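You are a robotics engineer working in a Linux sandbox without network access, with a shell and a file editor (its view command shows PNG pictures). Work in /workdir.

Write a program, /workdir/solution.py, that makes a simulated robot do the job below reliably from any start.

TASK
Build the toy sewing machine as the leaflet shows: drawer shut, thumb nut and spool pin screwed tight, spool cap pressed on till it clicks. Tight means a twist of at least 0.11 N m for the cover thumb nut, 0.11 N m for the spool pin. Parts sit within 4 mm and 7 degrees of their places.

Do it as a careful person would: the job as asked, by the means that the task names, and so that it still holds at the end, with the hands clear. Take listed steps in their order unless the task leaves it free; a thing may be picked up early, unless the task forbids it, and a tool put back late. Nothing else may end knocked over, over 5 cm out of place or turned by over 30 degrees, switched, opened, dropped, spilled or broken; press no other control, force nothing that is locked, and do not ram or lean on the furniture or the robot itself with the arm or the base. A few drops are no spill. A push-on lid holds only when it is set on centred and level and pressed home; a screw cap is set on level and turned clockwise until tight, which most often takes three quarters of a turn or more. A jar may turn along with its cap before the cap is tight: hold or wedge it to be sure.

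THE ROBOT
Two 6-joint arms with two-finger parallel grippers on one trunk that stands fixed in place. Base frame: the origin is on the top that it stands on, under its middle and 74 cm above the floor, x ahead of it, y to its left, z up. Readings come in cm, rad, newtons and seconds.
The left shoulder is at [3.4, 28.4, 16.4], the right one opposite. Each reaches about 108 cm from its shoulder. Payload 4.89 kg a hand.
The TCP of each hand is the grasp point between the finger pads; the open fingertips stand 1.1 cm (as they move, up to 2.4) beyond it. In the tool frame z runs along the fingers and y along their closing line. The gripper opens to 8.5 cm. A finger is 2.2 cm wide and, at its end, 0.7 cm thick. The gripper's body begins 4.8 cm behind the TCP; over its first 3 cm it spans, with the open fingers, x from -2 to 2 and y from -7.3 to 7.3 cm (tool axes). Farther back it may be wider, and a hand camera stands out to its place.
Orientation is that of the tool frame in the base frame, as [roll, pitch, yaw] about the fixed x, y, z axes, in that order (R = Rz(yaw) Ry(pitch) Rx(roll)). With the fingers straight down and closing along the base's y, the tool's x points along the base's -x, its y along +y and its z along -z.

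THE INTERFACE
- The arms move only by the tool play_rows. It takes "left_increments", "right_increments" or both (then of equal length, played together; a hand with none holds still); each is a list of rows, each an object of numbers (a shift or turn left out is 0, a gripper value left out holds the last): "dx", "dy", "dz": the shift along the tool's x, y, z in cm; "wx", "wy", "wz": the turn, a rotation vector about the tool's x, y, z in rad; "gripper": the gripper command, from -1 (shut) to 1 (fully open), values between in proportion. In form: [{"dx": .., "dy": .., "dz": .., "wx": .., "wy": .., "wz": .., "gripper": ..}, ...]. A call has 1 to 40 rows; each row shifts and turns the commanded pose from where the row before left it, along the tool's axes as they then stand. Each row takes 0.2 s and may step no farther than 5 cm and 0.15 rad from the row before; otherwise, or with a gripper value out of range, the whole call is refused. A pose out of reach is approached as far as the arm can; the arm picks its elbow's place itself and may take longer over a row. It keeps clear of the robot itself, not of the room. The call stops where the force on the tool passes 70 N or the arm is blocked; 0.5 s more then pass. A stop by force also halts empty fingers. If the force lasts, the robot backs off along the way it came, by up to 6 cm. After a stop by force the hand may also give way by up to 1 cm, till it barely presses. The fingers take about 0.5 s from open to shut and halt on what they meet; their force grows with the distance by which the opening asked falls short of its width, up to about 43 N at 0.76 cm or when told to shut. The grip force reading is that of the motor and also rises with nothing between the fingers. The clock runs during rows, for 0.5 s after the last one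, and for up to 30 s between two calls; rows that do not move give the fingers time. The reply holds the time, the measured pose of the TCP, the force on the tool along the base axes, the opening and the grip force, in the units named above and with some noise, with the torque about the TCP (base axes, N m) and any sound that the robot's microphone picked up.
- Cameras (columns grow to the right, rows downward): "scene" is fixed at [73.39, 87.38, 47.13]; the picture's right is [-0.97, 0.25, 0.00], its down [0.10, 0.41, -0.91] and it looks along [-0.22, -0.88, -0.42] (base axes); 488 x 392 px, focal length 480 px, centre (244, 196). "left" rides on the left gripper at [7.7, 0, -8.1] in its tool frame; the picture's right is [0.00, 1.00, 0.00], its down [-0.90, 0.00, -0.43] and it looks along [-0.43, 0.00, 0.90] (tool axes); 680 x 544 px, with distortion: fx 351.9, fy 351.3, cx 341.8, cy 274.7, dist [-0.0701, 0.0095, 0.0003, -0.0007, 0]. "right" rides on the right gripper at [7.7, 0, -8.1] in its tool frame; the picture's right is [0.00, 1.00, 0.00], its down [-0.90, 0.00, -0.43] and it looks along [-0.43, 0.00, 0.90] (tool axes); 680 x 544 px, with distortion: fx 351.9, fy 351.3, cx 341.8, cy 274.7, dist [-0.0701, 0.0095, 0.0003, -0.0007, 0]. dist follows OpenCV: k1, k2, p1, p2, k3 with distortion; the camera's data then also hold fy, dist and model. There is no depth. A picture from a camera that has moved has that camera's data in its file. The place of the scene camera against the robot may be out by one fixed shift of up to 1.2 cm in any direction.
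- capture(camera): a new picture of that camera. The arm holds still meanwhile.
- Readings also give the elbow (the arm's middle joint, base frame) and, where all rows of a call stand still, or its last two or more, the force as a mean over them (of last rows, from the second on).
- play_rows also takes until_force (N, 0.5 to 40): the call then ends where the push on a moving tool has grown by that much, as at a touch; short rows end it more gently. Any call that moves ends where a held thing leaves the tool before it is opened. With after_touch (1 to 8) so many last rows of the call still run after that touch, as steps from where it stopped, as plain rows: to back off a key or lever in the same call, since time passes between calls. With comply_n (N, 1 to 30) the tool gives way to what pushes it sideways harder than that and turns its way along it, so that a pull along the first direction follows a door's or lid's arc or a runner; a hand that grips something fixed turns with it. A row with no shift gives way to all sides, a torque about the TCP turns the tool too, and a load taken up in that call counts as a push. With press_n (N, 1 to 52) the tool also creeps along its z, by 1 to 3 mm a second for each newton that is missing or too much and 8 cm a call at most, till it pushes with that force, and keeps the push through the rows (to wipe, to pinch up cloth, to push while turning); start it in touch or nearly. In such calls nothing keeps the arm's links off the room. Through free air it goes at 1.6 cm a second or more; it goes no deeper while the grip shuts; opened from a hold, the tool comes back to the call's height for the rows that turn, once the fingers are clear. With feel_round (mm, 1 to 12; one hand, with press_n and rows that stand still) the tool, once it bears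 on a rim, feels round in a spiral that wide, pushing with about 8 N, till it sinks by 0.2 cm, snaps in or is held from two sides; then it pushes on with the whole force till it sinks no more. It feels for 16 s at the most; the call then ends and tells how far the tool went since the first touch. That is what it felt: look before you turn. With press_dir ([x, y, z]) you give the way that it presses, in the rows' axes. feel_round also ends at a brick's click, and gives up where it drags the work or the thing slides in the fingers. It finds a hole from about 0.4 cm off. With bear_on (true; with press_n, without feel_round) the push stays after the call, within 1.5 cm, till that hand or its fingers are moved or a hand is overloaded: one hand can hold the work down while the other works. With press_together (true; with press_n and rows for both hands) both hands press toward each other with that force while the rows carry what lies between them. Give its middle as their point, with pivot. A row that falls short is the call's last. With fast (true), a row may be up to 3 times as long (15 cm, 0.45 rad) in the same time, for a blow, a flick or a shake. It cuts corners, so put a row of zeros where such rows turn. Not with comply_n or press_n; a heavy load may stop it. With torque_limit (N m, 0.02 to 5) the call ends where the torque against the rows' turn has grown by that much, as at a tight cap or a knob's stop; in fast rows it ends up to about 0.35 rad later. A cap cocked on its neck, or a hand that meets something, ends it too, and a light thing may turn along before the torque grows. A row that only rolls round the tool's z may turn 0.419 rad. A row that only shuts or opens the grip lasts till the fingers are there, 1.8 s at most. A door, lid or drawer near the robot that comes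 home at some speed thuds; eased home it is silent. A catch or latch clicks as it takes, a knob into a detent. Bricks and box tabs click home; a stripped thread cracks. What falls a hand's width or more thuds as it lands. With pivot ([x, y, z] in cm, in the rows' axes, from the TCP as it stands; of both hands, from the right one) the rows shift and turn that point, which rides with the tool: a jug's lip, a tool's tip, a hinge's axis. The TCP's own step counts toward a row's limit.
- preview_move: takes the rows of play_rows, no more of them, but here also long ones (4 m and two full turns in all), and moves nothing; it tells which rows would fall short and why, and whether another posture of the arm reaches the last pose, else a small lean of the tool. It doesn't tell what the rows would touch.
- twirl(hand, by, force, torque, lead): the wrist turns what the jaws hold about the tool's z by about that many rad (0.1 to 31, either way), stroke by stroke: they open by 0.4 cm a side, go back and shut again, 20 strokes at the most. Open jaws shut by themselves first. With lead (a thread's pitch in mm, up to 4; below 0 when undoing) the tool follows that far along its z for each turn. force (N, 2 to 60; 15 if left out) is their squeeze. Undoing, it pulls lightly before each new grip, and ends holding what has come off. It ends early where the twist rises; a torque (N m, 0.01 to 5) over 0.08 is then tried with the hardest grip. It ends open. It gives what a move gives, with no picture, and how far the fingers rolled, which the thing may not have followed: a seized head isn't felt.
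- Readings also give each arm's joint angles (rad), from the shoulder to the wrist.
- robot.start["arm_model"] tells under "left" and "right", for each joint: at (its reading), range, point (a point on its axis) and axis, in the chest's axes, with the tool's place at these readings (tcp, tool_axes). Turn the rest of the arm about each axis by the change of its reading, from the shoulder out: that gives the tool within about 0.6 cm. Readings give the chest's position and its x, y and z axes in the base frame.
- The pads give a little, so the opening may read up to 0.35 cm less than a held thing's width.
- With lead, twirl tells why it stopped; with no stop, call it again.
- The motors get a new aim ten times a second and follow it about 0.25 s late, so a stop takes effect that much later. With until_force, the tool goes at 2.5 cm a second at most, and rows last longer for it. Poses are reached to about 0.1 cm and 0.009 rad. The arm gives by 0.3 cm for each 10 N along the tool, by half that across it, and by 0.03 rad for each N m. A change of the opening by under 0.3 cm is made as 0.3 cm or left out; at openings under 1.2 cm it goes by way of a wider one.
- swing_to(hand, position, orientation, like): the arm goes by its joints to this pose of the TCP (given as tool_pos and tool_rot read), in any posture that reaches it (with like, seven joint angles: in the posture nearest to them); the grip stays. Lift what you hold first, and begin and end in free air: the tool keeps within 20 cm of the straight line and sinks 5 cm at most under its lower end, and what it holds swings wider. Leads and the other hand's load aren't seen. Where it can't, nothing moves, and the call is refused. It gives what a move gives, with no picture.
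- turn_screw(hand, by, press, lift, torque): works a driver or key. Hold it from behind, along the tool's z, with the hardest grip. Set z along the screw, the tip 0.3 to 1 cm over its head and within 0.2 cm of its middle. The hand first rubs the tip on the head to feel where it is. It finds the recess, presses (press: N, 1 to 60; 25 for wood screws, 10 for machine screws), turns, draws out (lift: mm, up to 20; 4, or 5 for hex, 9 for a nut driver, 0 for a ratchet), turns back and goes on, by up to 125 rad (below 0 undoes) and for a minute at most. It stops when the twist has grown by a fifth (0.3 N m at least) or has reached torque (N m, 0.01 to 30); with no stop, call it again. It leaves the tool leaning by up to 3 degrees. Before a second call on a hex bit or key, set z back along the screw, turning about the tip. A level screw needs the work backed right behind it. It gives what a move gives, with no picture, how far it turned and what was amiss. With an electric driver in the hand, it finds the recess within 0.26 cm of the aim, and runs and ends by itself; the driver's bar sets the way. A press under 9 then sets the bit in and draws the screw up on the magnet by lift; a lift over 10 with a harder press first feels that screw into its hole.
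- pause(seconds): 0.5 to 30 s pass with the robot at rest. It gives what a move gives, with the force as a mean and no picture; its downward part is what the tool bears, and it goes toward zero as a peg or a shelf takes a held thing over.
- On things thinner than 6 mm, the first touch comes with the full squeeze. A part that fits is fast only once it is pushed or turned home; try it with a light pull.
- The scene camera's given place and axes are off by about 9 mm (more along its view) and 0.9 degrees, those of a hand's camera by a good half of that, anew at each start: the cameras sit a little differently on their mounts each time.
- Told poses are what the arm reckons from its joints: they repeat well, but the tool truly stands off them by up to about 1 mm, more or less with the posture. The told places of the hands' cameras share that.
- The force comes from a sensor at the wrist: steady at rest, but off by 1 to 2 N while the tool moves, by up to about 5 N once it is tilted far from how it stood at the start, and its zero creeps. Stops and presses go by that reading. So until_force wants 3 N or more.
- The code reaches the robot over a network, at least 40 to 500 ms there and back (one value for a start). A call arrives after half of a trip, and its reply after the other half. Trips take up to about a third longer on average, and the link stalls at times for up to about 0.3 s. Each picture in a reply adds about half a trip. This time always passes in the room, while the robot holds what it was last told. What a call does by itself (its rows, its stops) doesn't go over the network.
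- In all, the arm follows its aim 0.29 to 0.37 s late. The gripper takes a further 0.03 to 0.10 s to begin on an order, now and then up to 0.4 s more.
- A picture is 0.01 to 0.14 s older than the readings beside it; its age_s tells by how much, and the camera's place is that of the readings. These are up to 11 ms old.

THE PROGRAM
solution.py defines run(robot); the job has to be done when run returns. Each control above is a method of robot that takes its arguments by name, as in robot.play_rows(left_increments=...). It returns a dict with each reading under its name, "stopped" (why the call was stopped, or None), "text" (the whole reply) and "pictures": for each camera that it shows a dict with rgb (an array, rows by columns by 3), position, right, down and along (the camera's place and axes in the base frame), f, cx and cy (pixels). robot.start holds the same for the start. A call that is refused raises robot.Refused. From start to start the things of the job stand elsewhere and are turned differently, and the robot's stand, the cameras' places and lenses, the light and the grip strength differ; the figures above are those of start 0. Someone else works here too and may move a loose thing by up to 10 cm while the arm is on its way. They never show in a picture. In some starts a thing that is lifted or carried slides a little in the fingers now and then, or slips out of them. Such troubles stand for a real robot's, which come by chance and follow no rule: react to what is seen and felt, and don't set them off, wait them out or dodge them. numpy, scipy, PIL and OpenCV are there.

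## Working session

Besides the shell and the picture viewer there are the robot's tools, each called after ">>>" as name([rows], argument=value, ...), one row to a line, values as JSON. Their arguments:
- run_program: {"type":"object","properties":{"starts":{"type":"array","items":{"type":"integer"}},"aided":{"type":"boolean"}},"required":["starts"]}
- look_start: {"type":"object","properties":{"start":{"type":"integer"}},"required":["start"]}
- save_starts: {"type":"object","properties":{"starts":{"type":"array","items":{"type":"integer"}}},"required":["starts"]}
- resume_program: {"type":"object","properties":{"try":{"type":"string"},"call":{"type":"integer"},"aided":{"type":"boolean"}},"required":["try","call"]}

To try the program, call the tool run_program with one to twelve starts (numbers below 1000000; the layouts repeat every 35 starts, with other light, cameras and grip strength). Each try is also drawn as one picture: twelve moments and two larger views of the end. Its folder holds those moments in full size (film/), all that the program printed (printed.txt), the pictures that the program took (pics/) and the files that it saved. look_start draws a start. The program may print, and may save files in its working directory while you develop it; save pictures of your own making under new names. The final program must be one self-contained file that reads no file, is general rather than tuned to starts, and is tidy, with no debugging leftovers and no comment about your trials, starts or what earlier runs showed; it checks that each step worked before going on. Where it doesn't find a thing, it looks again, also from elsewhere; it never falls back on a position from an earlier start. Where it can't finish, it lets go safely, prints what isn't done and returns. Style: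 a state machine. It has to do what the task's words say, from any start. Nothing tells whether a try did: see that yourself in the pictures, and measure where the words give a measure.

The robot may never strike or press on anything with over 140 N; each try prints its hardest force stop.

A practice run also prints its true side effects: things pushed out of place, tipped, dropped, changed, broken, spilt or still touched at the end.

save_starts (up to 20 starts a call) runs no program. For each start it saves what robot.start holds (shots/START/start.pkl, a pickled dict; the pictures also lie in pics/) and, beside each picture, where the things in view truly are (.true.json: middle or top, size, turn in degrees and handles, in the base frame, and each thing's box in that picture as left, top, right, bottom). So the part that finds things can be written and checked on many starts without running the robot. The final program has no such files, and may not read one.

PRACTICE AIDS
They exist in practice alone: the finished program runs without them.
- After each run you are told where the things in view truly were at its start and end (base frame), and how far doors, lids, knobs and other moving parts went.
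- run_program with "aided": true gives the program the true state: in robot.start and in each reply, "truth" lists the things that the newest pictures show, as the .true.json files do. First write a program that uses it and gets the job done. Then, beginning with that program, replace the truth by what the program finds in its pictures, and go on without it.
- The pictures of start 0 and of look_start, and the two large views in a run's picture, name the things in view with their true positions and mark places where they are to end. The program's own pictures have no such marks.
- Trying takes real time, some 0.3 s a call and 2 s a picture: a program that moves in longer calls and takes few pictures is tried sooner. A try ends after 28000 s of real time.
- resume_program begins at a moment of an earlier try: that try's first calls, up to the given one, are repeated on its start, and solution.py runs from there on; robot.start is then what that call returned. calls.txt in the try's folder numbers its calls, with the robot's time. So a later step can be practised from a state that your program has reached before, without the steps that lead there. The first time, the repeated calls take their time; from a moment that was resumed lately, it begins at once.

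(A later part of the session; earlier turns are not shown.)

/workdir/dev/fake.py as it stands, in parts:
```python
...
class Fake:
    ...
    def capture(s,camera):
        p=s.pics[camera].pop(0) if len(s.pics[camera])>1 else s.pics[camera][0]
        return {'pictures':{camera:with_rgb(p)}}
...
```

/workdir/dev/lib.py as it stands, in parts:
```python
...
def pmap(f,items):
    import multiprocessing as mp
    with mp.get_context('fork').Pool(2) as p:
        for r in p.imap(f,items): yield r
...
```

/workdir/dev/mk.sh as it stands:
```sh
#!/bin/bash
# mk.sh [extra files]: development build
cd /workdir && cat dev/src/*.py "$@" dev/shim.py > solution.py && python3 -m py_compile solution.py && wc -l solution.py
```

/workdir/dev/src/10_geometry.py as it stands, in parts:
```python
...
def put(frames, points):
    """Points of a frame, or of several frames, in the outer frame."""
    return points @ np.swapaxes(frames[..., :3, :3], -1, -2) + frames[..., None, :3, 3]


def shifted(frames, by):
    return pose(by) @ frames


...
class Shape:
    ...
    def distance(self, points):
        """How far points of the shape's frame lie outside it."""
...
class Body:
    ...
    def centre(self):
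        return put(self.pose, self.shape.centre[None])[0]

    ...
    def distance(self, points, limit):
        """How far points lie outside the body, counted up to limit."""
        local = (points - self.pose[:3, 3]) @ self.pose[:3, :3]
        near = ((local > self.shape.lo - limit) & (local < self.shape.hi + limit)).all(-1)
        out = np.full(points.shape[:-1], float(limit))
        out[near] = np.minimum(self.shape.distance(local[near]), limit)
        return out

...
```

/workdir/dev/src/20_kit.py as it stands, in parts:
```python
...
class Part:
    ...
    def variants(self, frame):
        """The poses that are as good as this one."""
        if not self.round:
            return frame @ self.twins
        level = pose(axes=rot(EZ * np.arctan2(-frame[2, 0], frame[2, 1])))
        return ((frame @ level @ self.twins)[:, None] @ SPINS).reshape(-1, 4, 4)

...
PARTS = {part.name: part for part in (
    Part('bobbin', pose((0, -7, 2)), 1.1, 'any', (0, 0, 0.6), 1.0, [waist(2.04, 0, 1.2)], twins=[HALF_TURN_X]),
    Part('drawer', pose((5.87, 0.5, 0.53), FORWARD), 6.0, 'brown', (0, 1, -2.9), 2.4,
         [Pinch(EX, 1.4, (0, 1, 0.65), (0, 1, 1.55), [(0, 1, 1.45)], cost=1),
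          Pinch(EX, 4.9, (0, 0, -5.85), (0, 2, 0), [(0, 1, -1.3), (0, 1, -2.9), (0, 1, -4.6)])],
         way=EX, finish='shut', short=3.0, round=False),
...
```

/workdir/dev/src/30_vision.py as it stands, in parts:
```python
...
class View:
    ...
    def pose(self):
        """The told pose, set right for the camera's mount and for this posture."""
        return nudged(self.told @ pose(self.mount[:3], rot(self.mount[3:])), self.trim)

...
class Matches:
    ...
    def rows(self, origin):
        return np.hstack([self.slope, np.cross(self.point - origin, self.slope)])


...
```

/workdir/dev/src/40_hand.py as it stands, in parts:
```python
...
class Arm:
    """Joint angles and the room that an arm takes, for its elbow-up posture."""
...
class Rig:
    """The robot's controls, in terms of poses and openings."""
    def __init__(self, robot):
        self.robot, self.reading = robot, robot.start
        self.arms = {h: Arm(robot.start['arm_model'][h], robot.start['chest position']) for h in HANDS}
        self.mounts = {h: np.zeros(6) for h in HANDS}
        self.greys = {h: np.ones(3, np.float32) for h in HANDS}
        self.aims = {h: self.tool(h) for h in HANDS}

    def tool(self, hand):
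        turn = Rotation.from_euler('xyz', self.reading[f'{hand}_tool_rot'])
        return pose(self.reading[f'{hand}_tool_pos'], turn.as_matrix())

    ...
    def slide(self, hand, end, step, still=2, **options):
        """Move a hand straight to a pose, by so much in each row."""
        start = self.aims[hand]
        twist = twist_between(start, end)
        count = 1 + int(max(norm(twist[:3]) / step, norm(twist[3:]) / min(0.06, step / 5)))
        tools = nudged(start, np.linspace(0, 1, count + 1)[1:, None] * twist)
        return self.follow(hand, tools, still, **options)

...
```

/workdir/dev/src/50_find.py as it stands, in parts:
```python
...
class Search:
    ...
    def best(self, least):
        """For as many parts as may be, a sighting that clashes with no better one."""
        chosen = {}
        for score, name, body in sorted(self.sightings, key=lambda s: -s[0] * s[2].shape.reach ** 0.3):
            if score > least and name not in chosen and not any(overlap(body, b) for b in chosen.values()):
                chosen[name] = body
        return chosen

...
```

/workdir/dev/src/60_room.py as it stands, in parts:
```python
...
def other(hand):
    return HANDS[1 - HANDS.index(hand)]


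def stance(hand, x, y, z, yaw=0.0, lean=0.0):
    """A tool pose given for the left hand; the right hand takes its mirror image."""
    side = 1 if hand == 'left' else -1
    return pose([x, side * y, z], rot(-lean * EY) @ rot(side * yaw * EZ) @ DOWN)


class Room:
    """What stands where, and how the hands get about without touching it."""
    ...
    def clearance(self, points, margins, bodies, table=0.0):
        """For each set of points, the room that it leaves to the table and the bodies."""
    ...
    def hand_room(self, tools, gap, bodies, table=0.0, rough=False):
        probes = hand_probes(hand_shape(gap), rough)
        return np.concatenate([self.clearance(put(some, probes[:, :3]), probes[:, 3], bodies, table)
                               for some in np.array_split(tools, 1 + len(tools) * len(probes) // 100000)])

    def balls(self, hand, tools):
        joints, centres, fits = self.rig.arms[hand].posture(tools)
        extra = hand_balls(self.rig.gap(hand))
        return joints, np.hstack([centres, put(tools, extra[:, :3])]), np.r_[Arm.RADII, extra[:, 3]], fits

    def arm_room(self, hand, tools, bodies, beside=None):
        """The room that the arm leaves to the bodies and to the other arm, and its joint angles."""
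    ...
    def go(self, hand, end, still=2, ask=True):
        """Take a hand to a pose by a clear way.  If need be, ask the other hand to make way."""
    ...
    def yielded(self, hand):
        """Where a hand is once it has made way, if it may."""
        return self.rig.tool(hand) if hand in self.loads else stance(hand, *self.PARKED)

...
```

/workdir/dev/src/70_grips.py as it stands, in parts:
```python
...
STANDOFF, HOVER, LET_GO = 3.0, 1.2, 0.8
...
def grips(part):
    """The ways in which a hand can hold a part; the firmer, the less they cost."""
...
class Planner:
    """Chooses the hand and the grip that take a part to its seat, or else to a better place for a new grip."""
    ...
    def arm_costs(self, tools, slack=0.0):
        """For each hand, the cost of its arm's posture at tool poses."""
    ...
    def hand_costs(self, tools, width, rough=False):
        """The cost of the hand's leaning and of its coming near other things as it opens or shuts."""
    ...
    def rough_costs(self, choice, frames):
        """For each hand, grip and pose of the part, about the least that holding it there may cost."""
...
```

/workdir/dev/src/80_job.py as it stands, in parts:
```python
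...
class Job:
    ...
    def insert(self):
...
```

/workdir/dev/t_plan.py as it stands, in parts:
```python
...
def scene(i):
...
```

```bash
cd /workdir && cat dev/src/45_colour.py; cat dev/fake.py; grep -n "^def \|^[A-Z_]* *=" dev/lib.py dev/dims.py; nproc; free -g | head -2; ls runs | tail -12
```

```text
# -------------------------------------------------------------------- colours

def likeness(tints, paint):
    """How well tints go with a paint, 0 to 1."""
    pale, deep, scatter = (np.float32(v) for v in TINTS[paint])
    way = deep - pale
    miss = tints - pale - np.clip((tints - pale) @ way / (way @ way), 0, 1)[..., None] * way
    return np.exp(-0.5 * dot(miss, miss) / scatter ** 2)


def shades(rgb):
    """Tint and log brightness."""
    logs = np.log(rgb + np.float32(10))
    return np.stack([logs[..., 0] - logs[..., 1], logs[..., 1] - logs[..., 2], logs.mean(-1)], -1)


class Colours:
    """What differs from the mat and the table in a view, at half its size."""

    def __init__(self, view, mat):
        self.view, self.eye = view, view.pose[:3, 3]
        rgb = cv2.pyrDown(view.rgb).astype(np.float32)
        pixels = 2.0 * grid(*map(np.arange, rgb.shape[:2]))[:, None, ::-1]
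        flat = cv2.undistortPoints((pixels - view.middle) / view.focal, np.eye(3), np.array(view.lens, float))
        rays = unit(np.c_[flat[:, 0], np.ones(len(flat))]) @ view.pose[:3, :3].T
        self.ground = self.eye + rays * (self.eye[2] - 0.5) / np.maximum(-rays[:, 2:], 0.02)
        self.size = rgb.shape[:2]
        beyond = (np.abs(put(inv(mat.pose), self.ground)) - MAT.hi)[:, :2].max(1).reshape(self.size)
        self.open = ~self.covered(view.screens, 0.5)
        on_mat, on_table = self.open & (beyond < -1.2), self.open & (beyond > 0.8)
        grey = rgb[on_mat & (rgb.max(2) < 250) & (np.abs(shades(rgb)[..., :2]).max(2) < 0.25)]
        if len(grey) > 5000:
            view.grey[:] = np.median(grey / (grey.mean(1, keepdims=True) + 1), 0)
        rgb /= view.grey
        shade = shades(rgb)
        self.tints = np.ascontiguousarray(shade[..., :2])
        self.like = {paint: likeness(self.tints, paint) for paint in PAINTS}
        self.odd = 1 - np.max([self.like[paint] for paint in ('mat', 'wood', 'pink')], 0)
        self.plain = on_mat | on_table
        strange = []
        for zone, paint in ((on_mat, 'mat'), (on_table, 'wood')):
            near, wide = (shade - self._usual(rgb, zone * self.like[paint], span) for span in (5.5, 13))
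            apart = np.dstack([near / np.float32([0.12, 0.16, 0.2]), np.maximum(wide[..., 2], 0) / 0.08])
            strange.append(1 - self.like[paint] ** 0.3 * np.exp(-0.5 * dot(apart, apart)))
            self.odd[zone] = strange[-1][zone]
        rim = ~self.plain
        self.odd[rim] = (np.minimum(*strange) * (1 - self.like['pink']))[rim]

    def _usual(self, rgb, weight, span):
        """The ground's shade about each pixel, over a span in cm."""
        scale = min(25 / (span * self.view.focal[0] / 2 / self.eye[2]), 1)
        small = cv2.resize(np.dstack([rgb * weight[..., None], weight]) + np.float32(1e-6), None,
                           fx=scale, fy=scale, interpolation=cv2.INTER_AREA)
        small += 0.1 * cv2.blur(small, (25, 25)) + 0.001 * small.mean((0, 1))
        middle = cv2.medianBlur(np.uint8(np.clip(small[..., :3] / small[..., 3:] / 1.2, 0, 255)), 25)
        return shades(cv2.resize(middle * np.float32(1.2), self.size[::-1]))

    def covered(self, bodies, grown):
        coarse = self.ground.reshape(*self.size, 3)[::2, ::2]
        mask = np.any([body.hides(coarse.reshape(-1, 3), self.eye, grown) for body in bodies], 0)
        return cv2.pyrUp(np.float32(mask).reshape(coarse.shape[:2]), dstsize=self.size[::-1]) > 0.3

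    def evidence(self, known):
        """How much each pixel counts: not where a known body explains it."""
        weight = np.where(self.plain, 1, np.maximum(self.odd, 0.3)) * self.open
        for body in known:
            mask = self.covered([body], 0.25)
            own = [self.like[PAINTS[p]][mask] ** 0.2 for p in set(body.shape.paints)]
            weight[mask] *= 0 if body.shape is LEAFLET else (1 - np.max(own, 0)) * self.odd[mask]
        return weight.astype(np.float32)


class Volume:
    """For each paint, how well the views agree that a spot lies in a thing of that paint."""

    STEP = 0.4

    def __init__(self, views, known, paints, lo, hi):
        self.lo = np.array(lo, np.float32)
        axes = [np.arange(a, b, self.STEP) for a, b in zip(lo, hi)]
        self.size = nx, ny, nz = [len(a) for a in axes]
        coarse = grid(*[a[0] + 2 * self.STEP * np.arange(len(a) // 2 + 1) for a in axes[:2]], axes[2])
        totals = np.zeros((len(paints) + 1, nx, ny * nz), np.float32)
        for view in views:
            colours = view.colours
            weight = colours.evidence(known)
            pixels, inside = view.project(coarse)
            maps = [cv2.pyrUp(np.float32(np.where(inside, p / 2, -1e5)).reshape(nx // 2 + 1, -1, nz))
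                    [:nx, :ny].reshape(nx, -1) for p in pixels.T]
            images = [weight * colours.odd * (1 + colours.like.get(p, 1)) / 2 for p in paints] + [weight]
            for total, image in zip(totals, images):
                total += cv2.remap(np.float32(image), *maps, cv2.INTER_LINEAR)
        self.of = {p: (total / (totals[-1] + 0.8)).reshape(self.size) ** 2 for p, total in zip(paints, totals)}
        self.seen = totals[-1].reshape(self.size)[..., 0] > 0.8
        self.plan = grid(*axes[:2], [0]).reshape(nx, ny, 3)

    def patches(self, mask, width):
        """The portions of a mask over the plan that are at least so wide."""
        disc = cv2.getStructuringElement(cv2.MORPH_ELLIPSE, [int(width / self.STEP) | 1] * 2)
        return cv2.morphologyEx(np.uint8(mask), cv2.MORPH_OPEN, disc) > 0

    def at(self, paint, points):
        cells = np.moveaxis(((points - self.lo) / self.STEP + 0.5).astype(int), -1, 0)
        return self.of[paint].ravel()[np.ravel_multi_index(cells, self.size, mode='clip')]

    def peaks(self, paint, radius, allowed, count):
        """The middles of the most distinct blobs of a paint."""
        inner, outer = (cv2.GaussianBlur(self.of[paint], (0, 0), k * radius / self.STEP) for k in (0.55, 1.9))
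        blob = ndimage.uniform_filter1d(inner - 1.1 * outer, 3, axis=2)
        plan, found = blob.max(2) * allowed, []
        while len(found) < count and plan.max() > 0.01:
            i, j = np.unravel_index(plan.argmax(), plan.shape)
            found.append(self.lo + self.STEP * np.array([i, j, blob[i, j].argmax()]))
            cv2.circle(plan, (int(j), int(i)), int((1.2 + radius) / self.STEP), 0, -1)
        return found

    def guesses(self, part, place, mat):
        """Unlike poses in which a part fills the blob at a place: lying flat, leaning, or raised."""
        dice, shape = np.random.default_rng(0), part.shape
        some = np.linspace(0, len(shape.skin) - 1, 100).astype(int)
        skin, normals = shape.skin[some] - part.heart, shape.normals[some]
        probes = np.vstack([skin - 0.1 * normals, skin + 0.7 * normals]).astype(np.float32)

        def fill(frames, raised):
            points = put(frames.astype(np.float32), probes)
            sunk = (ground(mat, points[:, :100]) - points[:, :100, 2]).max(1) + 0.12
            lift = np.maximum(sunk, 0) if raised else sunk
            frames[:, 2, 3] += lift
            points[..., 2] += lift[:, None]
            values = self.at(part.paint, points)
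            return values[:, :100].mean(1) - 0.6 * values[:, 100:].mean(1)

        found = []
        for leaning, raised, count in ((0, False, 10), (1, False, 10), (1, True, 4)):
            axes = rot(dice.uniform(0, 7, (72, 1)) * EZ) @ np.tile(SQUARE_TURNS, (3, 1, 1))
            give = np.r_[[part.girth] * 3, leaning, leaning, 1]
            frames = nudged(pose(place, axes), dice.normal(0, 0.3, (72, 6)) * give)
            score = fill(frames, raised)
            for size in np.geomspace(0.5, 0.03, 70):
                tried = nudged(frames, dice.normal(0, size, (72, 6)) * give)
                new = fill(tried, raised)
                frames[new > score], score = tried[new > score], np.maximum(new, score)
            found.append(part.distinct(frames[np.argsort(-score)] @ pose(-part.heart), count))
        return np.vstack(found)


def ground(mat, points):
    """The height of the mat or the table under points."""
    local = np.abs((points - mat.pose[:3, 3]) @ mat.pose[:3, :2])
    return MAT.hi[2] * ((local[..., 0] < MAT.hi[0]) & (local[..., 1] < MAT.hi[1]))


def paint_support(shape, poses, views, others=()):
    """For each pose, how well the pictures' colours go with the shape's paints."""
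    some = np.linspace(0, len(shape.skin) - 1, 150).astype(int)
    normals = shape.normals[some] @ np.swapaxes(poses[:, :3, :3], 1, 2)
    points = put(poses, shape.skin[some])
    total, count = np.zeros((2, len(poses)))
    for view in views:
        facing = dot(normals, unit(view.pose[:3, 3] - points))
        weight = facing * (facing > 0.35) * view.sees(points.reshape(-1, 3), others).reshape(facing.shape)
        tints = shades(sample(view.rgb, view.project(points)[0]) / view.grey)[..., :2]
        for paint in set(shape.paints[some]):
            own = shape.paints[some] == paint
            total += (likeness(tints[:, own], PAINTS[paint]) ** 0.2 * weight[:, own]).sum(1)
        count += weight.sum(1)
    return total / (count + 1)


"""kinematic stand-in for the robot: replays a survey's pictures, then repeats the last"""
import sys;sys.path.insert(0,'dev')
from lib import *
class Fake:
    class Refused(Exception): pass
    def __init__(s,run):
        s.L=load_log(run);s.start=s.L[0][2];s.r=dict(s.start);s.pics={h:[r['pictures'][h] for n,k,r in s.L if n=='capture' and k['camera']==h] for h in HANDS};s.rows=0
    def capture(s,camera):
        p=s.pics[camera].pop(0) if len(s.pics[camera])>1 else s.pics[camera][0]
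        return {'pictures':{camera:with_rgb(p)}}
    def play_rows(s,**k):
        for h in HANDS:
            T=tool_pose(s.r,h)
            for r in k.get(h+'_increments',[]):
                d=np.array([r.get(a,0) for a in('dx','dy','dz','wx','wy','wz')],float);assert norm(d[:3])<=5 and norm(d[3:])<=.15
                T=T@pose(d[:3],rot(d[3:]));s.rows+=1
            s.r=dict(s.r);s.r[h+'_tool_pos']=T[:3,3];s.r[h+'_tool_rot']=Rotation.from_matrix(T[:3,:3]).as_euler('xyz')
        return s.r
if __name__=='__main__':
    sys.path.insert(0,'/workdir');import solution
    F=Fake(SURVEYS[int(sys.argv[1])]);os.chdir('tmp');solution.run(F);print(F.rows*0.2)
dev/lib.py:6:def tool_pose(r,h): return pose(r[h+'_tool_pos'],Rotation.from_euler('xyz',r[h+'_tool_rot']).as_matrix())
dev/lib.py:7:def load_views(run,mounts=None):
dev/lib.py:15:def draw(view,bodies,focus=None,scale=3,size=None,others=(),label='',plain=False):
dev/lib.py:30:def sheet(ims,cols,out='tmp/a.png'):
dev/lib.py:35:def centred(shape,c,R=np.eye(3)): return pose(c,R)@pose(-shape.centre)
dev/lib.py:36:def yawR(d): return rot(EZ*np.radians(d))
dev/lib.py:37:def load_log(run):
dev/lib.py:45:def with_rgb(p): return dict(p,rgb=np.ascontiguousarray(cv2.imread(p['file'])[:,:,::-1]))
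dev/lib.py:46:def log_views(run,mounts=None,calls=None):
dev/lib.py:53:def dbg(*a): print(*[f'{x:.3f}' if isinstance(x,(float,np.floating)) else x for x in a])
dev/lib.py:54:def dbg_keep(*a): pass
dev/lib.py:55:def ortho(view,frame,xr,yr,res):
dev/lib.py:60:def gridded(im,xr,yr,res,step=1,lab=1):
dev/lib.py:68:TRUE={'toy drawer':'drawer','toy bobbin':'bobbin','toy needle plate':'plate','toy thimble':'thimble','toy pincushion':'pincushion','toy pillar':'pillar','tension knob':'knob','toy arm':'arm','handwheel shaft':'shaft','top cover':'cover','needle bar':'needle bar','presser bar':'presser bar','toy spool':'spool','cover thumb nut':'nut','spool pin':'pin','spool cap':'cap','toy machine bed':'base'}
dev/lib.py:69:def truths(L,lo=0,hi=10**9):
dev/lib.py:74:SURVEYS=sorted(glob.glob('/workdir/runs/00[89]_*')+glob.glob('/workdir/runs/010_*'),key=lambda r:int(r.split('start')[1]))
dev/lib.py:75:def pmap(f,items):
dev/dims.py:2:def fit_dims(build,p0,instances,iters=(3,2,2,2),prior=0.15,give=FREE,mount_free=False,quiet=False):
dev/dims.py:28:def survey(run):
2
               total        used        free      shared  buff/cache   available
Mem:               3           0           3           0           0           3
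012_start2
012_start23
013_start2
014_start2
014_start23
015_start2
015_start23
016_start2
017_start11
017_start3
017_start7
017_start9
```

```bash
cd /workdir && cat tmp/plan_all.txt | cut -c1-420; cat > dev/why.py <<'EOF'
"""why.py layout:part ... : what keeps the planner from a plan"""
import sys;sys.path.insert(0,'dev')
from t_plan import *
import collections
def blockers(room,n,tools,width,along):
    out=[]
    for name,b in room.bodies.items():
        if name==n: continue
        r=np.min([room.hand_room(t,width+by,[b],-9,True) for by in (0,LET_GO) for t in along],0)
        out.append((name,r))
    out.append(('table',room.hand_room(tools,width,[],0,True)))
    return out
def why(arg):
    i,n=arg.split(':');i=int(i);room=scene(i);done=[]
    for m,p in PARTS.items():
        seat=room.bodies['base'].pose@p.seat
        if m==n: break
        room.bodies[m].pose=seat;done.append(m)
    P=Planner(room,p,done,[]);b=room.bodies[n];B=room.bodies['base'].pose
    near=sorted((float(o.distance(b.skin,9).min()),k) for k,o in room.bodies.items() if k not in(n,'mat'))[:4]
    s=f"{arg}: at {b.centre.round(1)} z {b.pose[:3,2].round(2)} base {B[:2,3].round(1)} yaw {np.degrees(np.arctan2(B[1,0],B[0,0])):.0f} near {[(k,round(d,1)) for d,k in near]}"
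    for lab,frames in (('take',p.variants(b.pose)),('leave',p.variants(shifted(seat,P.short*P.way)))):
        G=grips(p);c=P.rough_costs(G,frames)
        s+=f'\n   {lab}: rough ok grips {np.isfinite(c).any((0,2)).sum()}/{len(G)} min {c.min():.1f};'
        cnt=collections.Counter();best={}
        for w in {g.width for g in G}:
            tools=(frames@np.array([g.tool for g in G if g.width==w])[:,None]).reshape(-1,4,4);tools=tools[tools[:,2,2]<0.03]
            if not len(tools): continue
            bl=blockers(room,n,tools,w,[tools]);bl.append(('ARM',np.where(np.isfinite(P.arm_costs(tools)).any(0),9,-9)))
            R=np.array([r for _,r in bl]);bad=R<0.11
            for j in range(len(tools)):
                if bad[:,j].sum()<=1:
                    k=bl[np.argmin(R[:,j])][0] if bad[:,j].any() else 'ok';cnt[k]+=1;best[k]=max(best.get(k,-9),R[:,j].min())
        s+=' sole: '+', '.join(f'{k} {v} ({best[k]:.2f})' for k,v in cnt.most_common(6))
    return s
if __name__=='__main__':
    for r in pmap(why,sys.argv[1:]): print(r,flush=True)
EOF
python3 dev/why.py 0:knob 8:knob 16:knob 1:drawer 12:drawer 13:drawer 1:arm 5:arm 4:spool 21:spool 6:thimble 10:thimble 19:thimble 18:thimble
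```

```text
{'bobbin': 390, 'drawer': 2988, 'plate': 3424, 'pincushion': 410, 'thimble': 410, 'pillar': 5090, 'knob': 364, 'arm': 3062, 'shaft': 1587, 'cover': 4228, 'nut': 402, 'pin': 418, 'needle bar': 402, 'presser bar': 402, 'spool': 836, 'cap': 390} 5.38815712928772
0: | bobbin l c4.8 g1.4 w2.04+2.0 42/0 3s | thimble r REST c2.7 g1.8 w1.88+0.8 15/0 1s | thimble r REST c4.0 g1.6 w1.88+2.0 30/40 0s | NONE knob | nut l REST c4.4 g1.5 w2.44+2.0 45/25 1s [16s]
1: | NONE drawer | NONE arm [14s]
2: [8s]
3: | pillar r REST c1.6 g0.6 w4.2+2.0 15/15 1s [10s]
4: | knob r c4.9 g1.6 w2.8+2.0 30/0 1s | NONE spool [9s]
5: | plate l c5.4 g2.5 w7.6+0.9 31/30 1s | thimble l REST c1.4 g1.0 w1.88+2.0 3/0 1s | thimble l REST c3.1 g1.6 w1.88+2.0 30/40 0s | NONE arm | shaft r c4.5 g1.3 w1.4+2.0 45/15 2s | nut r REST c3.6 g1.4 w2.44+2.0 11/10 2s | pin l REST c4.9 g3.3 w2.46+0.8 21/15 1s [12s]
6: | NONE thimble | knob l c7.2 g2.4 w2.8+2.0 31/0 3s | nut l REST c5.1 g1.5 w2.44+2.0 45/25 1s | nut l REST c3.0 g1.5 w2.44+2.0 30/10 0s [13s]
7: [10s]
8: | pincushion l REST c5.0 g1.4 w3.25+2.0 60/40 1s | NONE knob | spool l c4.7 g0.6 w3.0+2.0 15/75 1s [11s]
9: | knob r c5.9 g1.6 w2.8+2.0 31/0 2s [11s]
10: | NONE thimble | pin l REST c5.1 g1.8 w2.46+2.0 30/60 0s [11s]
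11: | pin l REST c4.8 g1.5 w2.46+0.8 60/30 0s [8s]
12: | bobbin l REST c2.8 g2.1 w2.04+0.8 15/0 1s | bobbin l REST c3.6 g1.6 w2.04+2.0 45/25 1s | NONE drawer | thimble l REST c3.3 g1.1 w1.88+2.0 13/55 1s | nut l REST c2.0 g1.5 w2.44+0.8 15/15 1s [13s]
13: | drawer r REST c0.7 g0.6 w4.9+2.0 0/0 2s | drawer r REST c0.7 g0.6 w4.9+2.0 0/0 2s | drawer r REST c0.7 g0.6 w4.9+2.0 0/0 2s | knob l c6.7 g2.4 w2.8+2.0 31/0 4s | NONE nut [23s]
14: | pin l REST c5.5 g1.9 w2.46+0.8 33/60 0s [10s]
15: | knob r REST c3.1 g1.5 w2.8+2.0 15/15 2s | NONE nut [13s]
16: | NONE bobbin | pincushion l c7.0 g1.4 w3.25+0.8 60/60 1s | pillar l REST c2.4 g0.4 w4.2+2.0 30/30 0s | pillar l REST c0.7 g0.4 w4.2+2.0 15/15 1s | pillar l REST c0.7 g0.4 w4.2+2.0 15/15 1s | NONE knob [12s]
17: [9s]
18: | thimble l REST c1.3 g0.8 w1.88+0.8 2/0 0s | thimble l REST c1.0 g0.8 w1.88+2.0 0/0 1s | thimble l REST c1.0 g0.8 w1.88+2.0 0/0 1s | NONE nut [13s]
19: | bobbin l c4.6 g1.5 w2.04+2.0 30/30 1s | NONE pincushion | NONE thimble | knob l REST c4.7 g1.4 w2.8+2.0 32/15 1s | NONE nut [11s]
20: | knob l REST c3.9 g2.1 w2.8+2.0 17/15 2s | NONE nut | pin l REST c4.5 g1.5 w2.46+2.0 59/30 1s [11s]
21: | pincushion l REST c2.8 g1.2 w3.25+2.0 23/15 1s | pincushion l REST c3.1 g1.0 w3.25+2.0 15/55 0s | knob l c4.7 g1.6 w2.8+2.0 16/0 2s | nut l REST c2.8 g1.4 w2.44+0.8 15/15 1s | NONE pin | NONE spool [10s]
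22: | NONE cover [10s]
23: [9s]
0:knob: at [52.5 36.6  3.9] z [ 1.   -0.   -0.05] base [40.5  5. ] yaw -0 near [('holders', -1.0), ('pin', 2.8), ('nut', 3.4), ('arm', 9.0)]
   take: rough ok grips 6/364 min 3.5; sole: ARM 997 (-9.00), holders 8 (0.00), mat 5 (0.11)
   leave: rough ok grips 38/364 min 0.3; sole: pillar 908 (0.11), ARM 204 (-9.00), ok 176 (0.36), thimble 12 (0.09), mat 4 (-0.15), base 4 (-0.12)
8:knob: at [57.5 31.5  4. ] z [ 0.99  0.03 -0.14] base [45.5 -0. ] yaw 0 near [('holders', -1.0), ('arm', 9.0), ('base', 9.0), ('bobbin', 9.0)]
   take: rough ok grips 40/364 min 0.7; sole: ARM 935 (-9.00), ok 66 (0.58), holders 36 (0.11)
   leave: rough ok grips 38/364 min 0.3; sole: pillar 957 (0.11), ARM 175 (-9.00), ok 175 (0.36), mat 12 (0.11), thimble 12 (0.09), base 2 (-0.12)
16:knob: at [57.5 41.5  4.1] z [ 0.99  0.05 -0.13] base [45.5 10. ] yaw 0 near [('holders', -1.0), ('spool', 6.6), ('arm', 9.0), ('base', 9.0)]
   take: rough ok grips 68/364 min 1.9; sole: ARM 969 (-9.00), holders 198 (0.09), ok 12 (0.31), spool 6 (-0.47), mat 2 (-0.20)
   leave: rough ok grips 28/364 min 0.3; sole: pillar 628 (0.11), ARM 244 (-9.00), ok 119 (0.26), thimble 12 (0.09)
1:drawer: at [ 55.3 -47.1   2. ] z [-1.   -0.08  0.01] base [ 45.5 -10. ] yaw 0 near [('shaft', 3.1), ('cover', 4.4), ('holders', 4.8), ('clutter', 8.8)]
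   take: rough ok grips 0/2988 min inf; sole: ARM 365 (-9.00)
   leave: rough ok grips 198/2988 min 0.0; sole: base 468 (0.10), ok 204 (1.39), mat 38 (0.09), ARM 16 (-9.00), table 6 (-1.87)
12:drawer: at [ 57.1 -39.4   1.7] z [-0.7  -0.7  -0.16] base [45.5  0. ] yaw -0 near [('shaft', 6.4), ('holders', 6.8), ('cover', 7.5), ('arm', 9.0)]
   take: rough ok grips 0/2988 min inf; sole: ARM 543 (-9.00), ok 17 (1.16), clutter 3 (0.02), table 2 (0.08)
   leave: rough ok grips 208/2988 min 0.0; sole: base 463 (0.10), ok 205 (1.40), mat 36 (0.10), table 16 (-1.74), thimble 9 (0.09), ARM 6 (-9.00)
13:drawer: at [ 56.5 -36.    1.9] z [-0.99 -0.11 -0.  ] base [45.5  0. ] yaw -0 near [('holders', 4.0), ('cover', 5.2), ('arm', 9.0), ('base', 9.0)]
   take: rough ok grips 299/2988 min 0.1; sole: mat 327 (0.11), ok 299 (1.06), ARM 61 (-9.00), table 14 (-1.40), clutter 4 (0.04)
   leave: rough ok grips 136/2988 min 0.0; sole: base 391 (0.10), ok 126 (0.97), shaft 44 (0.07), mat 16 (0.09), ARM 6 (-9.00)
1:arm: at [ 28.7 -42.9   3.4] z [-0.2   0.01  0.98] base [ 45.5 -10. ] yaw 0 near [('clutter', 3.2), ('cover', 5.2), ('leaflet', 6.6), ('base', 9.0)]
   take: rough ok grips 0/3062 min inf; sole: ARM 785 (-9.00)
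   leave: rough ok grips 968/3062 min 0.0; sole: ok 947 (2.00), ARM 407 (-9.00), pillar 24 (0.10), base 16 (0.03)
5:arm: at [ 29.5 -40.7   3.5] z [-0.21  0.02  0.98] base [ 45.5 -10. ] yaw -0 near [('cover', 4.5), ('clutter', 4.7), ('leaflet', 6.6), ('holders', 7.9)]
   take: rough ok grips 0/3062 min inf; sole: ARM 856 (-9.00)
   leave: rough ok grips 968/3062 min 0.0; sole: ok 909 (2.00), ARM 445 (-9.00), pillar 24 (0.10), base 16 (0.03)
4:spool: at [66.9 34.4  1.5] z [ 1.   -0.04  0.  ] base [45.5  5. ] yaw 0 near [('holders', 7.4), ('arm', 9.0), ('base', 9.0), ('bobbin', 9.0)]
   take: rough ok grips 0/836 min inf; sole: ARM 1400 (-9.00), table 553 (0.06), ok 26 (0.21)
   leave: rough ok grips 835/836 min 0.0; sole: ok 15180 (2.00), ARM 5330 (-9.00), presser bar 70 (0.09), arm 47 (0.10), nut 14 (0.06), needle bar 3 (-0.02)
21:spool: at [57.3 51.2  1.4] z [ 0.13  0.99 -0.01] base [45.5 10. ] yaw 0 near [('holders', 5.8), ('arm', 9.0), ('base', 9.0), ('bobbin', 9.0)]
   take: rough ok grips 0/836 min inf; sole: ARM 1158 (-9.00), table 242 (-2.08)
   leave: rough ok grips 835/836 min 0.0; sole: ok 15516 (2.00), ARM 5018 (-9.00), arm 157 (0.10), presser bar 63 (0.10), nut 11 (0.11), cover 3 (-0.02)
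6:thimble: at [65.  35.5  0.9] z [ 0.99 -0.12  0.04] base [45.5  5. ] yaw 0 near [('knob', 5.2), ('nut', 5.3), ('holders', 6.4), ('arm', 9.0)]
   take: rough ok grips 6/410 min 1.5; sole: table 466 (-0.00), ARM 72 (-9.00), ok 4 (0.23)
   leave: rough ok grips 80/410 min 0.0; sole: ok 1362 (0.85), base 1094 (0.11), ARM 240 (-9.00), shaft 12 (0.02), plate 3 (0.06), mat 2 (0.02)
10:thimble: at [31.7 33.4  0.9] z [-1.    0.04  0.04] base [45.4  0. ] yaw -0 near [('holders', 4.8), ('presser bar', 5.9), ('needle bar', 7.7), ('arm', 9.0)]
   take: rough ok grips 19/410 min 0.8; sole: table 291 (0.09), ARM 76 (-9.00), ok 22 (0.70), presser bar 1 (-0.08)
   leave: rough ok grips 82/410 min 0.0; sole: ok 1458 (0.85), base 1368 (0.11), ARM 159 (-9.00), mat 6 (0.04), plate 4 (-0.05), cap 4 (-0.84)
19:thimble: at [34.8 50.8  0.9] z [-0.02  0.99  0.1 ] base [45.5 10.1] yaw 0 near [('holders', 5.7), ('presser bar', 7.4), ('arm', 9.0), ('base', 9.0)]
   take: rough ok grips 3/410 min 2.3; sole: table 345 (-0.00), ARM 97 (-9.00), ok 1 (0.13)
   leave: rough ok grips 81/410 min 0.0; sole: ok 1426 (0.85), base 1202 (0.11), ARM 178 (-9.00), spool 19 (0.02), mat 10 (0.05), plate 5 (0.06)
18:thimble: at [32.7  5.3  1. ] z [-0.99 -0.11  0.04] base [45.4  5. ] yaw -0 near [('leaflet', 1.4), ('base', 5.6), ('pincushion', 6.5), ('arm', 9.0)]
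   take: rough ok grips 20/410 min 0.2; sole: table 112 (0.09), ok 34 (0.67), leaflet 14 (-0.25), ARM 12 (-9.00), mat 12 (0.10), pincushion 5 (-0.02)
   leave: rough ok grips 81/410 min 0.0; sole: ok 1382 (0.85), base 1180 (0.11), ARM 179 (-9.00), pillar 53 (0.10), plate 11 (0.00), mat 9 (0.04)
```

```bash
cd /workdir && cat > dev/why2.py <<'EOF'
"""why2.py layout:part ... : what limits the arm at the most upright grips"""
import sys;sys.path.insert(0,'dev')
from t_plan import *
def why(arg):
    i,n=arg.split(':');i=int(i);room=scene(i);done=[]
    for m,p in PARTS.items():
        seat=room.bodies['base'].pose@p.seat
        if m==n: break
        room.bodies[m].pose=seat;done.append(m)
    P=Planner(room,p,done,[]);b=room.bodies[n];hand='left' if b.centre[1]>0 else 'right'
    L=room.bodies['leaflet'];c=put(L.pose,np.array([[0,-21,29.7],[0,21,29.7]]))
    s=f"{arg}: leaflet top {c.round(1).tolist()}"
    G=grips(p);rows=[]
    for w in {g.width for g in G}:
        tools=(p.variants(b.pose)@np.array([g.tool for g in G if g.width==w])[:,None]).reshape(-1,4,4);tools=tools[tools[:,2,2]<0.03]
        if not len(tools): continue
        tools=tools[np.isfinite(P.hand_costs(tools,w,True))]
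        if not len(tools): continue
        j,cen,rad,fits=room.balls(hand,tools)
        R={k:room.clearance(cen[:,:len(Arm.RADII)],Arm.RADII,[o],-9) for k,o in room.bodies.items() if k!=n};names=list(R);R=np.array(list(R.values()))
        tot=room.arm_room(hand,tools,P.others,room.yielded(other(hand)))[0]
        for k in range(len(tools)):
            d=room.bodies[names[R[:,k].argmin()]].distance(cen[k,:36],20)-Arm.RADII
            rows.append((R[:,k].min()+5*fits[k]-j[k,2]*(not fits[k]),f"z {tools[k,:3,2].round(2)} j {j[k].round(2)} fits {fits[k]} room {R[:,k].min():.1f} {names[R[:,k].argmin()]} ball {d.argmin()} tot {tot[k]:.1f}"))
    for r in sorted(rows,reverse=True)[:1]: s+='\n    '+r[1]
    return s
if __name__=='__main__':
    for r in pmap(why,sys.argv[1:]): print(r,flush=True)
    F=Fake(SURVEYS[0]);print(np.round(F.start['arm_model']['left']['range'],2).tolist());a=Rig(F).arms['left'];print(a.offsets,a.upper,a.fore,a.hand,a.wrist)
EOF
python3 dev/why2.py 0:knob 1:drawer 12:drawer 1:arm 5:arm 4:spool 21:spool 16:bobbin 19:pincushion 21:pin 22:cover; python3 dev/why.py 13:nut 15:nut 18:nut 19:nut 20:nut 16:bobbin 19:pincushion 21:pin 22:cover 16:pillar | grep -v leave:
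```

```text
0:knob: leaflet top [[10.3, -15.9, 26.2], [12.3, 26.1, 26.2]]
    z [ 0.46 -0.61 -0.64] j [-0.66  0.26  2.52  2.76  0.69 -0.43] fits True room 0.2 leaflet ball 1 tot 0.2
1:drawer: leaflet top [[11.3, -28.2, 26.2], [16.7, 13.4, 26.2]]
    z [-0.5  -0.06 -0.86] j [-0.26  0.56  1.62  1.69  1.76 -0.28] fits True room -3.6 leaflet ball 1 tot -3.6
12:drawer: leaflet top [[17.0, -27.2, 26.2], [13.1, 14.6, 26.2]]
    z [ 0.49  0.66 -0.58] j [-0.67  0.44  2.42  2.81  0.62  1.72] fits True room 0.6 leaflet ball 1 tot 0.6
1:arm: leaflet top [[11.3, -28.2, 26.2], [16.7, 13.4, 26.2]]
    z [-0.62  0.45 -0.64] j [-0.65  0.19  2.3   1.62  1.59 -0.13] fits True room -2.8 leaflet ball 0 tot -2.8
5:arm: leaflet top [[10.7, -25.1, 26.2], [15.3, 16.6, 26.2]]
    z [-0.39  0.42 -0.82] j [-0.68  0.04  2.28  1.71  1.48 -0.08] fits True room -0.0 leaflet ball 0 tot -0.0
4:spool: leaflet top [[10.3, -10.6, 26.2], [14.2, 31.2, 26.2]]
    z [ 0.27  0.24 -0.93] j [ 0.01  0.46  2.03  2.77  1.82 -0.1 ] fits True room -2.3 leaflet ball 3 tot -2.3
21:spool: leaflet top [[16.8, -11.8, 26.2], [17.7, 30.2, 26.2]]
    z [ 0.01 -0.88 -0.47] j [-0.8   0.65  1.71  1.44  0.9   0.14] fits True room -0.7 leaflet ball 1 tot -0.7
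16:bobbin: leaflet top [[15.9, -17.3, 26.2], [12.8, 24.6, 26.2]]
    z [-0.43  0.02 -0.9 ] j [ 0.01  0.09  2.34  1.99  1.59 -0.03] fits True room 1.1 leaflet ball 2 tot 1.1
19:pincushion: leaflet top [[16.4, -10.9, 26.2], [16.4, 31.1, 26.2]]
    z [ 0.13  0.48 -0.87] j [-0.12  0.44  2.1   2.75  2.05 -2.  ] fits True room -1.6 leaflet ball 3 tot -1.6
21:pin: leaflet top [[16.8, -11.8, 26.2], [17.7, 30.2, 26.2]]
22:cover: leaflet top [[17.3, -24.6, 26.2], [11.2, 17.0, 26.2]]
    z [-0.1 -0.7 -0.7] j [ 0.23  0.11  2.6   2.35  2.3  -1.11] fits True room -1.5 leaflet ball 27 tot -1.5
[[-2.97, 2.97], [-1.66, 1.95], [0.0, 0.0], [0.03, 2.86], [-1.15, 4.76], [-2.97, 2.97], [-3.05, 3.05]]
[-13.801  -0.696 -13.401] 42.500508624499524 39.200677290067325 24.201746000000004 9.999799525564697
13:nut: at [35.4 33.7  1.7] z [0. 0. 1.] base [45.5  0. ] yaw -0 near [('holders', 1.0), ('presser bar', 2.3), ('needle bar', 5.7), ('arm', 9.0)]
   take: rough ok grips 42/402 min 0.4; sole: ARM 402 (-9.00), holders 170 (0.10), mat 144 (0.07), ok 86 (0.63), needle bar 32 (-0.18), presser bar 4 (0.06)
15:nut: at [64.3 31.4  1.3] z [0.63 0.01 0.78] base [45.4 -4.9] yaw -0 near [('holders', 6.4), ('arm', 9.0), ('base', 9.0), ('bobbin', 9.0)]
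   take: rough ok grips 0/402 min inf; sole: ARM 872 (-9.00)
18:nut: at [35.4 32.5  1.7] z [0. 0. 1.] base [45.4  5. ] yaw -0 near [('holders', 1.0), ('needle bar', 2.0), ('presser bar', 4.8), ('arm', 9.0)]
   take: rough ok grips 32/402 min 0.3; sole: ARM 330 (-9.00), holders 188 (0.02), mat 80 (0.07), presser bar 70 (0.11), ok 42 (0.64), needle bar 4 (0.10)
19:nut: at [62.8 41.   1.7] z [0. 0. 1.] base [45.5 10.1] yaw 0 near [('holders', 4.1), ('arm', 9.0), ('base', 9.0), ('bobbin', 9.0)]
   take: rough ok grips 0/402 min inf; sole: ARM 1662 (-9.00)
20:nut: at [64.4 40.   1.3] z [0.56 0.01 0.83] base [45.5  5. ] yaw -0 near [('holders', 5.9), ('pin', 7.1), ('arm', 9.0), ('base', 9.0)]
   take: rough ok grips 0/402 min inf; sole: ARM 944 (-9.00), table 148 (-0.25)
16:bobbin: at [33.8 28.8  1. ] z [ 0.76 -0.04 -0.65] base [45.5 10. ] yaw 0 near [('pillar', 2.9), ('leaflet', 5.8), ('holders', 6.9), ('base', 8.5)]
   take: rough ok grips 6/390 min 1.3; sole: mat 58 (0.08), ARM 36 (-9.00), table 24 (-0.05), ok 6 (0.13)
19:pincushion: at [60.7 47.8  2.5] z [0. 0. 1.] base [45.5 10.1] yaw 0 near [('knob', 3.7), ('holders', 3.9), ('nut', 4.3), ('arm', 9.0)]
   take: rough ok grips 0/410 min inf; sole: ARM 1107 (-9.00)
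21:pin: at [39.4 33.2  2.2] z [ 0.87 -0.49  0.03] base [45.5 10. ] yaw 0 near [('holders', 0.2), ('needle bar', 2.0), ('leaflet', 5.3), ('presser bar', 6.7)]
   take: rough ok grips 0/418 min inf; sole: holders 66 (-0.74)
22:cover: at [ 30.4 -37.5   0.7] z [0.03 0.   1.  ] base [45.5 -5. ] yaw -0 near [('clutter', 3.3), ('holders', 4.1), ('leaflet', 7.9), ('arm', 9.0)]
   take: rough ok grips 0/4228 min inf; sole: ARM 88 (-9.00), mat 3 (-0.09)
16:pillar: at [28.7 34.4  2.5] z [-1.   -0.08  0.  ] base [45.5 10. ] yaw 0 near [('holders', 5.1), ('needle bar', 6.2), ('leaflet', 6.5), ('presser bar', 8.5)]
   take: rough ok grips 33/5090 min 1.2; sole: ARM 658 (-9.00), needle bar 22 (0.11), ok 20 (1.17)
```

```bash
cd /workdir && ls runs/008_start1* runs/009* -d; ls runs/00*_start1/film | head -20; python3 -c "
import cv2,glob
f=sorted(glob.glob('runs/00*_start1/film/*'));print(cv2.imread(f[0]).shape)"; ls runs/00*_start1/
```

```text
runs/008_start16
runs/009_start1
runs/009_start10
runs/009_start11
runs/009_start12
runs/009_start13
runs/009_start14
runs/009_start2
runs/009_start4
runs/009_start6
runs/009_start7
runs/009_start8
runs/009_start9
runs/006_start1/film:
00_0s.png
01_0s.png
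02_6s.png
03_6s.png
04_12s.png
05_12s.png
06_18s.png
07_18s.png
08_24s.png
09_24s.png
10_25s.png
11_25s.png

runs/007_start1/film:
00_0s.png
01_6s.png
02_6s.png
03_12s.png
04_20s.png
(400, 640, 3)
runs/002_start1/:
pics

runs/006_start1/:
calls.txt
film
film.png
pics
printed.txt
solution.py

runs/007_start1/:
calls.txt
film
film.png
log.pkl
pics
printed.txt
solution.py
v

runs/009_start1/:
calls.txt
film
film.png
found.pkl
log.pkl
notes.txt
parts.pkl
pics
printed.txt
solution.py
static.pkl
```

```bash
cd /workdir && python3 -c "
import cv2,glob,numpy as np
a=cv2.imread(sorted(glob.glob('runs/009_start1/film/*'))[9]);b=cv2.imread(sorted(glob.glob('runs/009_start1/film/*'))[8])
r=glob.glob('runs/0*_start19')[0];f=sorted(glob.glob(r+'/film/*'));c=cv2.imread(f[4]);d=cv2.imread(f[5])
cv2.imwrite('tmp/a.png',np.vstack([np.hstack([b,a]),np.hstack([c,d])]))"; grep -h -i -o '"[^"]*leaflet[^}]*}' shots/1/pics/*scene*.true.json shots/19/pics/*scene*.true.json 2>/dev/null | head -3; ls shots | head -40 | tr '\n' ' '
```

```text
0 1 10 11 12 13 14 15 16 17 18 19 2 20 21 22 23 3 4 5 6 7 8 9 
```

View /workdir/tmp/a.png

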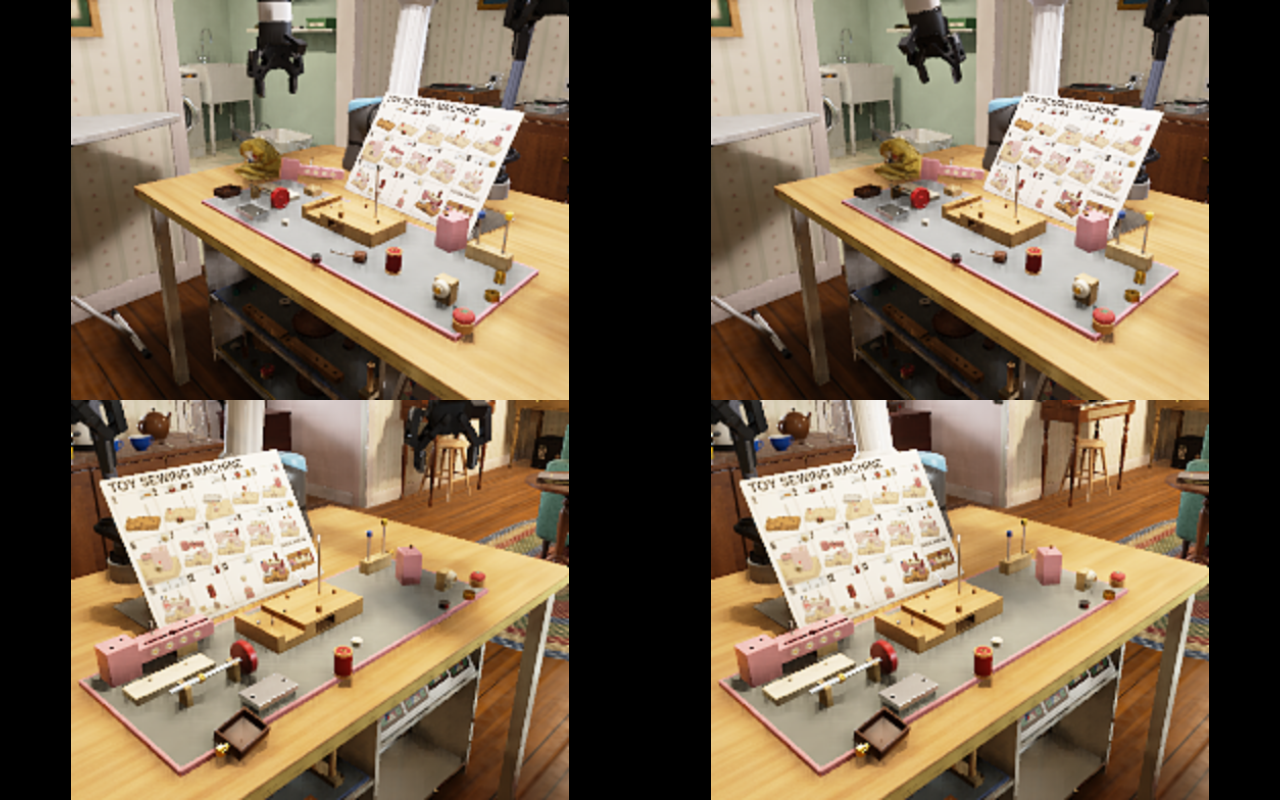

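```bash
cd /workdir && python3 - <<'EOF'
import json,glob
names={}
for f in glob.glob('shots/19/pics/*.true.json')+glob.glob('shots/1/pics/*.true.json'):
    d=json.load(open(f))
    for t in (d if isinstance(d,list) else d.get('things',d)):
        names.setdefault(t['name'],t)
print(list(names))
for n,t in names.items():
    if not any(k in n for k in ('toy','spool','bar','knob','shaft','cover')): print(t)
EOF
grep -il "leaflet" runs/*/printed.txt runs/*/calls.txt | head; ls dev tmp | tr '\n' ' ' | cut -c1-1500
```

```text
['toy drawer', 'toy bobbin', 'toy needle plate', 'toy thimble', 'toy pincushion', 'toy pillar', 'tension knob', 'toy arm', 'handwheel shaft', 'top cover', 'needle bar', 'presser bar', 'toy spool', 'cover thumb nut', 'spool pin', 'spool cap']
dev: ba.py close.py dims.py dump.py ed.py fake.py fit9.py lib.py mk.sh mont.py nt.sh ortho.py resume.py shim.py src t_bundle.py t_col.py t_dims.py t_find.py t_label.py t_plan.py t_static.py tab2.py tr.py why.py why2.py x_close.py x_survey.py xbase.py  tmp: a.png b.png col.pkl exp1.py find_all.txt fit9.pkl kept.pkl known.py log.pkl notes.txt opt.py plan_all.txt res.py t1.py t10.py t11.py t12.py t13.py t14.py t2.py t20.py t3.py t4.py t5.py t6.py t7.py t8.py t9.py 
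```

```bash
cd /workdir && python3 - <<'EOF'
import sys;sys.path.insert(0,'dev')
from t_plan import *
for i,hand,y in ((19,'left',45),(1,'right',45)):
    room=scene(i);L=room.bodies['leaflet']
    xs=np.arange(40,72,3.);tools=np.array([stance(hand,x,y,16) for x in xs])
    j,c,r,f=room.balls(hand,tools)
    print(i,(L.distance(c[:,:10],20).min(1)).round(1),f)
    if i==19: print(repr(L.pose.round(4).tolist()))
EOF
cat > tmp/exp2.py <<'EOF'

def run(robot):
    rig = Rig(robot); room = Room(rig)
    room.go('right', stance('right', 47, 10, 36, 2.9, -0.4))
    room.go('left', stance('left', 40, 45, 30)); room.go('left', stance('left', 40, 45, 16))
    for x in np.arange(40, 72, 3.):
        s = rig.slide('left', stance('left', x, 45, 16), 0.5)
        robot.capture(camera='right'); print(x, s, rig.tool('left')[:3, 3])
    rig.slide('left', stance('left', 40, 45, 16), 1.5)
    robot.capture(camera='right')
    room.go('right', stance('right', 22, 30, 40, 2.0, 0.0)); robot.capture(camera='right')
    robot.capture(camera='scene')
EOF
dev/mk.sh tmp/exp2.py
```

```text
19 [6.4 6.2 5.9 5.6 5.3 4.9 4.6 4.2 3.8 3.5 3.2] [ True  True  True  True  True  True  True  True  True  True  True]
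[[0.866, -0.0001, -0.5, 31.2265], [0.0001, 1.0, -0.0001, 10.0846], [0.5, -0.0, 0.866, 0.4899], [0.0, 0.0, 0.0, 1.0]]
1 [1.5 1.3 1.1 0.9 0.9 0.9 1.  1.1 1.3 1.4 1.6] [ True  True  True  True  True  True  True  True  True  True  True]
2331 solution.py
```

>>> run_program(starts=[19], aided=true)

```text
start 19: the program ran to its end; ended at 2 s after 1 calls; force stops 0; side effects: none; picture: runs/018_start19/film.png
truly, at the start (base frame, cm): toy drawer middle [64.2, -19.3, 1.8], turned 11.0 degrees; toy bobbin middle [61.5, 33.9, 1.6], turned 169.0 degrees; toy needle plate middle [59.5, -10.0, 2.2], turned 90.0 degrees; toy thimble middle [34.7, 50.6, 0.9], turned -1.0 degrees; toy pincushion middle [60.7, 47.8, 2.5], turned -76.0 degrees; toy pillar middle [48.3, 39.8, 4.9], turned 145.0 degrees; tension knob middle [57.4, 41.5, 4.0], turned 90.0 degrees; toy arm middle [38.5, -15.6, 4.6], turned 90.0 degrees; handwheel shaft middle [52.0, -14.9, 4.1], turned 90.0 degrees; top cover middle [45.5, -18.0, 1.7], turned 90.0 degrees; needle bar middle [39.0, 37.4, 6.0], turned 90.0 degrees; presser bar middle [39.0, 42.6, 6.7], turned 90.0 degrees; toy spool middle [63.3, 2.2, 3.2], turned -119.0 degrees; cover thumb nut middle [62.8, 41.0, 1.7], turned -95.0 degrees; spool pin middle [34.0, 21.5, 2.2], turned 61.0 degrees; spool cap middle [58.9, 10.6, 1.7], turned 89.0 degrees
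truly, at the end (base frame, cm): toy drawer middle [64.2, -19.3, 1.8], turned 11.0 degrees; toy bobbin middle [61.5, 33.9, 1.6], turned 169.0 degrees; toy needle plate middle [59.5, -10.0, 2.2], turned 90.0 degrees; toy thimble middle [34.7, 50.6, 0.9], turned -1.0 degrees; toy pincushion middle [60.7, 47.8, 2.5], turned -76.0 degrees; toy pillar middle [48.3, 39.8, 4.9], turned 145.0 degrees; tension knob middle [57.4, 41.5, 4.0], turned 90.0 degrees; toy arm middle [38.5, -15.6, 4.6], turned 90.0 degrees; handwheel shaft middle [52.0, -14.9, 4.1], turned 90.0 degrees; top cover middle [45.5, -18.0, 1.7], turned 90.0 degrees; needle bar middle [39.0, 37.4, 6.0], turned 90.0 degrees; presser bar middle [39.0, 42.6, 6.7], turned 90.0 degrees; toy spool middle [63.3, 2.2, 3.2], turned -119.0 degrees; cover thumb nut middle [62.8, 41.0, 1.7], turned -95.0 degrees; spool pin middle [34.0, 21.5, 2.2], turned 61.0 degrees; spool cap middle [58.9, 10.6, 1.7], turned 89.0 degrees
Traceback (most recent call last):
  File "solution.py", line 2303, in run
    _run(_LOG)
    ~~~~^^^^^^
  File "solution.py", line 2265, in run
    room.go('right', stance('right', 47, 10, 36, 2.9, -0.4))
    ~~~~~~~^^^^^^^^^^^^^^^^^^^^^^^^^^^^^^^^^^^^^^^^^^^^^^^^^
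  File "solution.py", line 1462, in go
    raise Trouble(f'no clear way for the {hand} hand')
<run_path>.Trouble: no clear way for the right hand

calls 2 cpu 1
```

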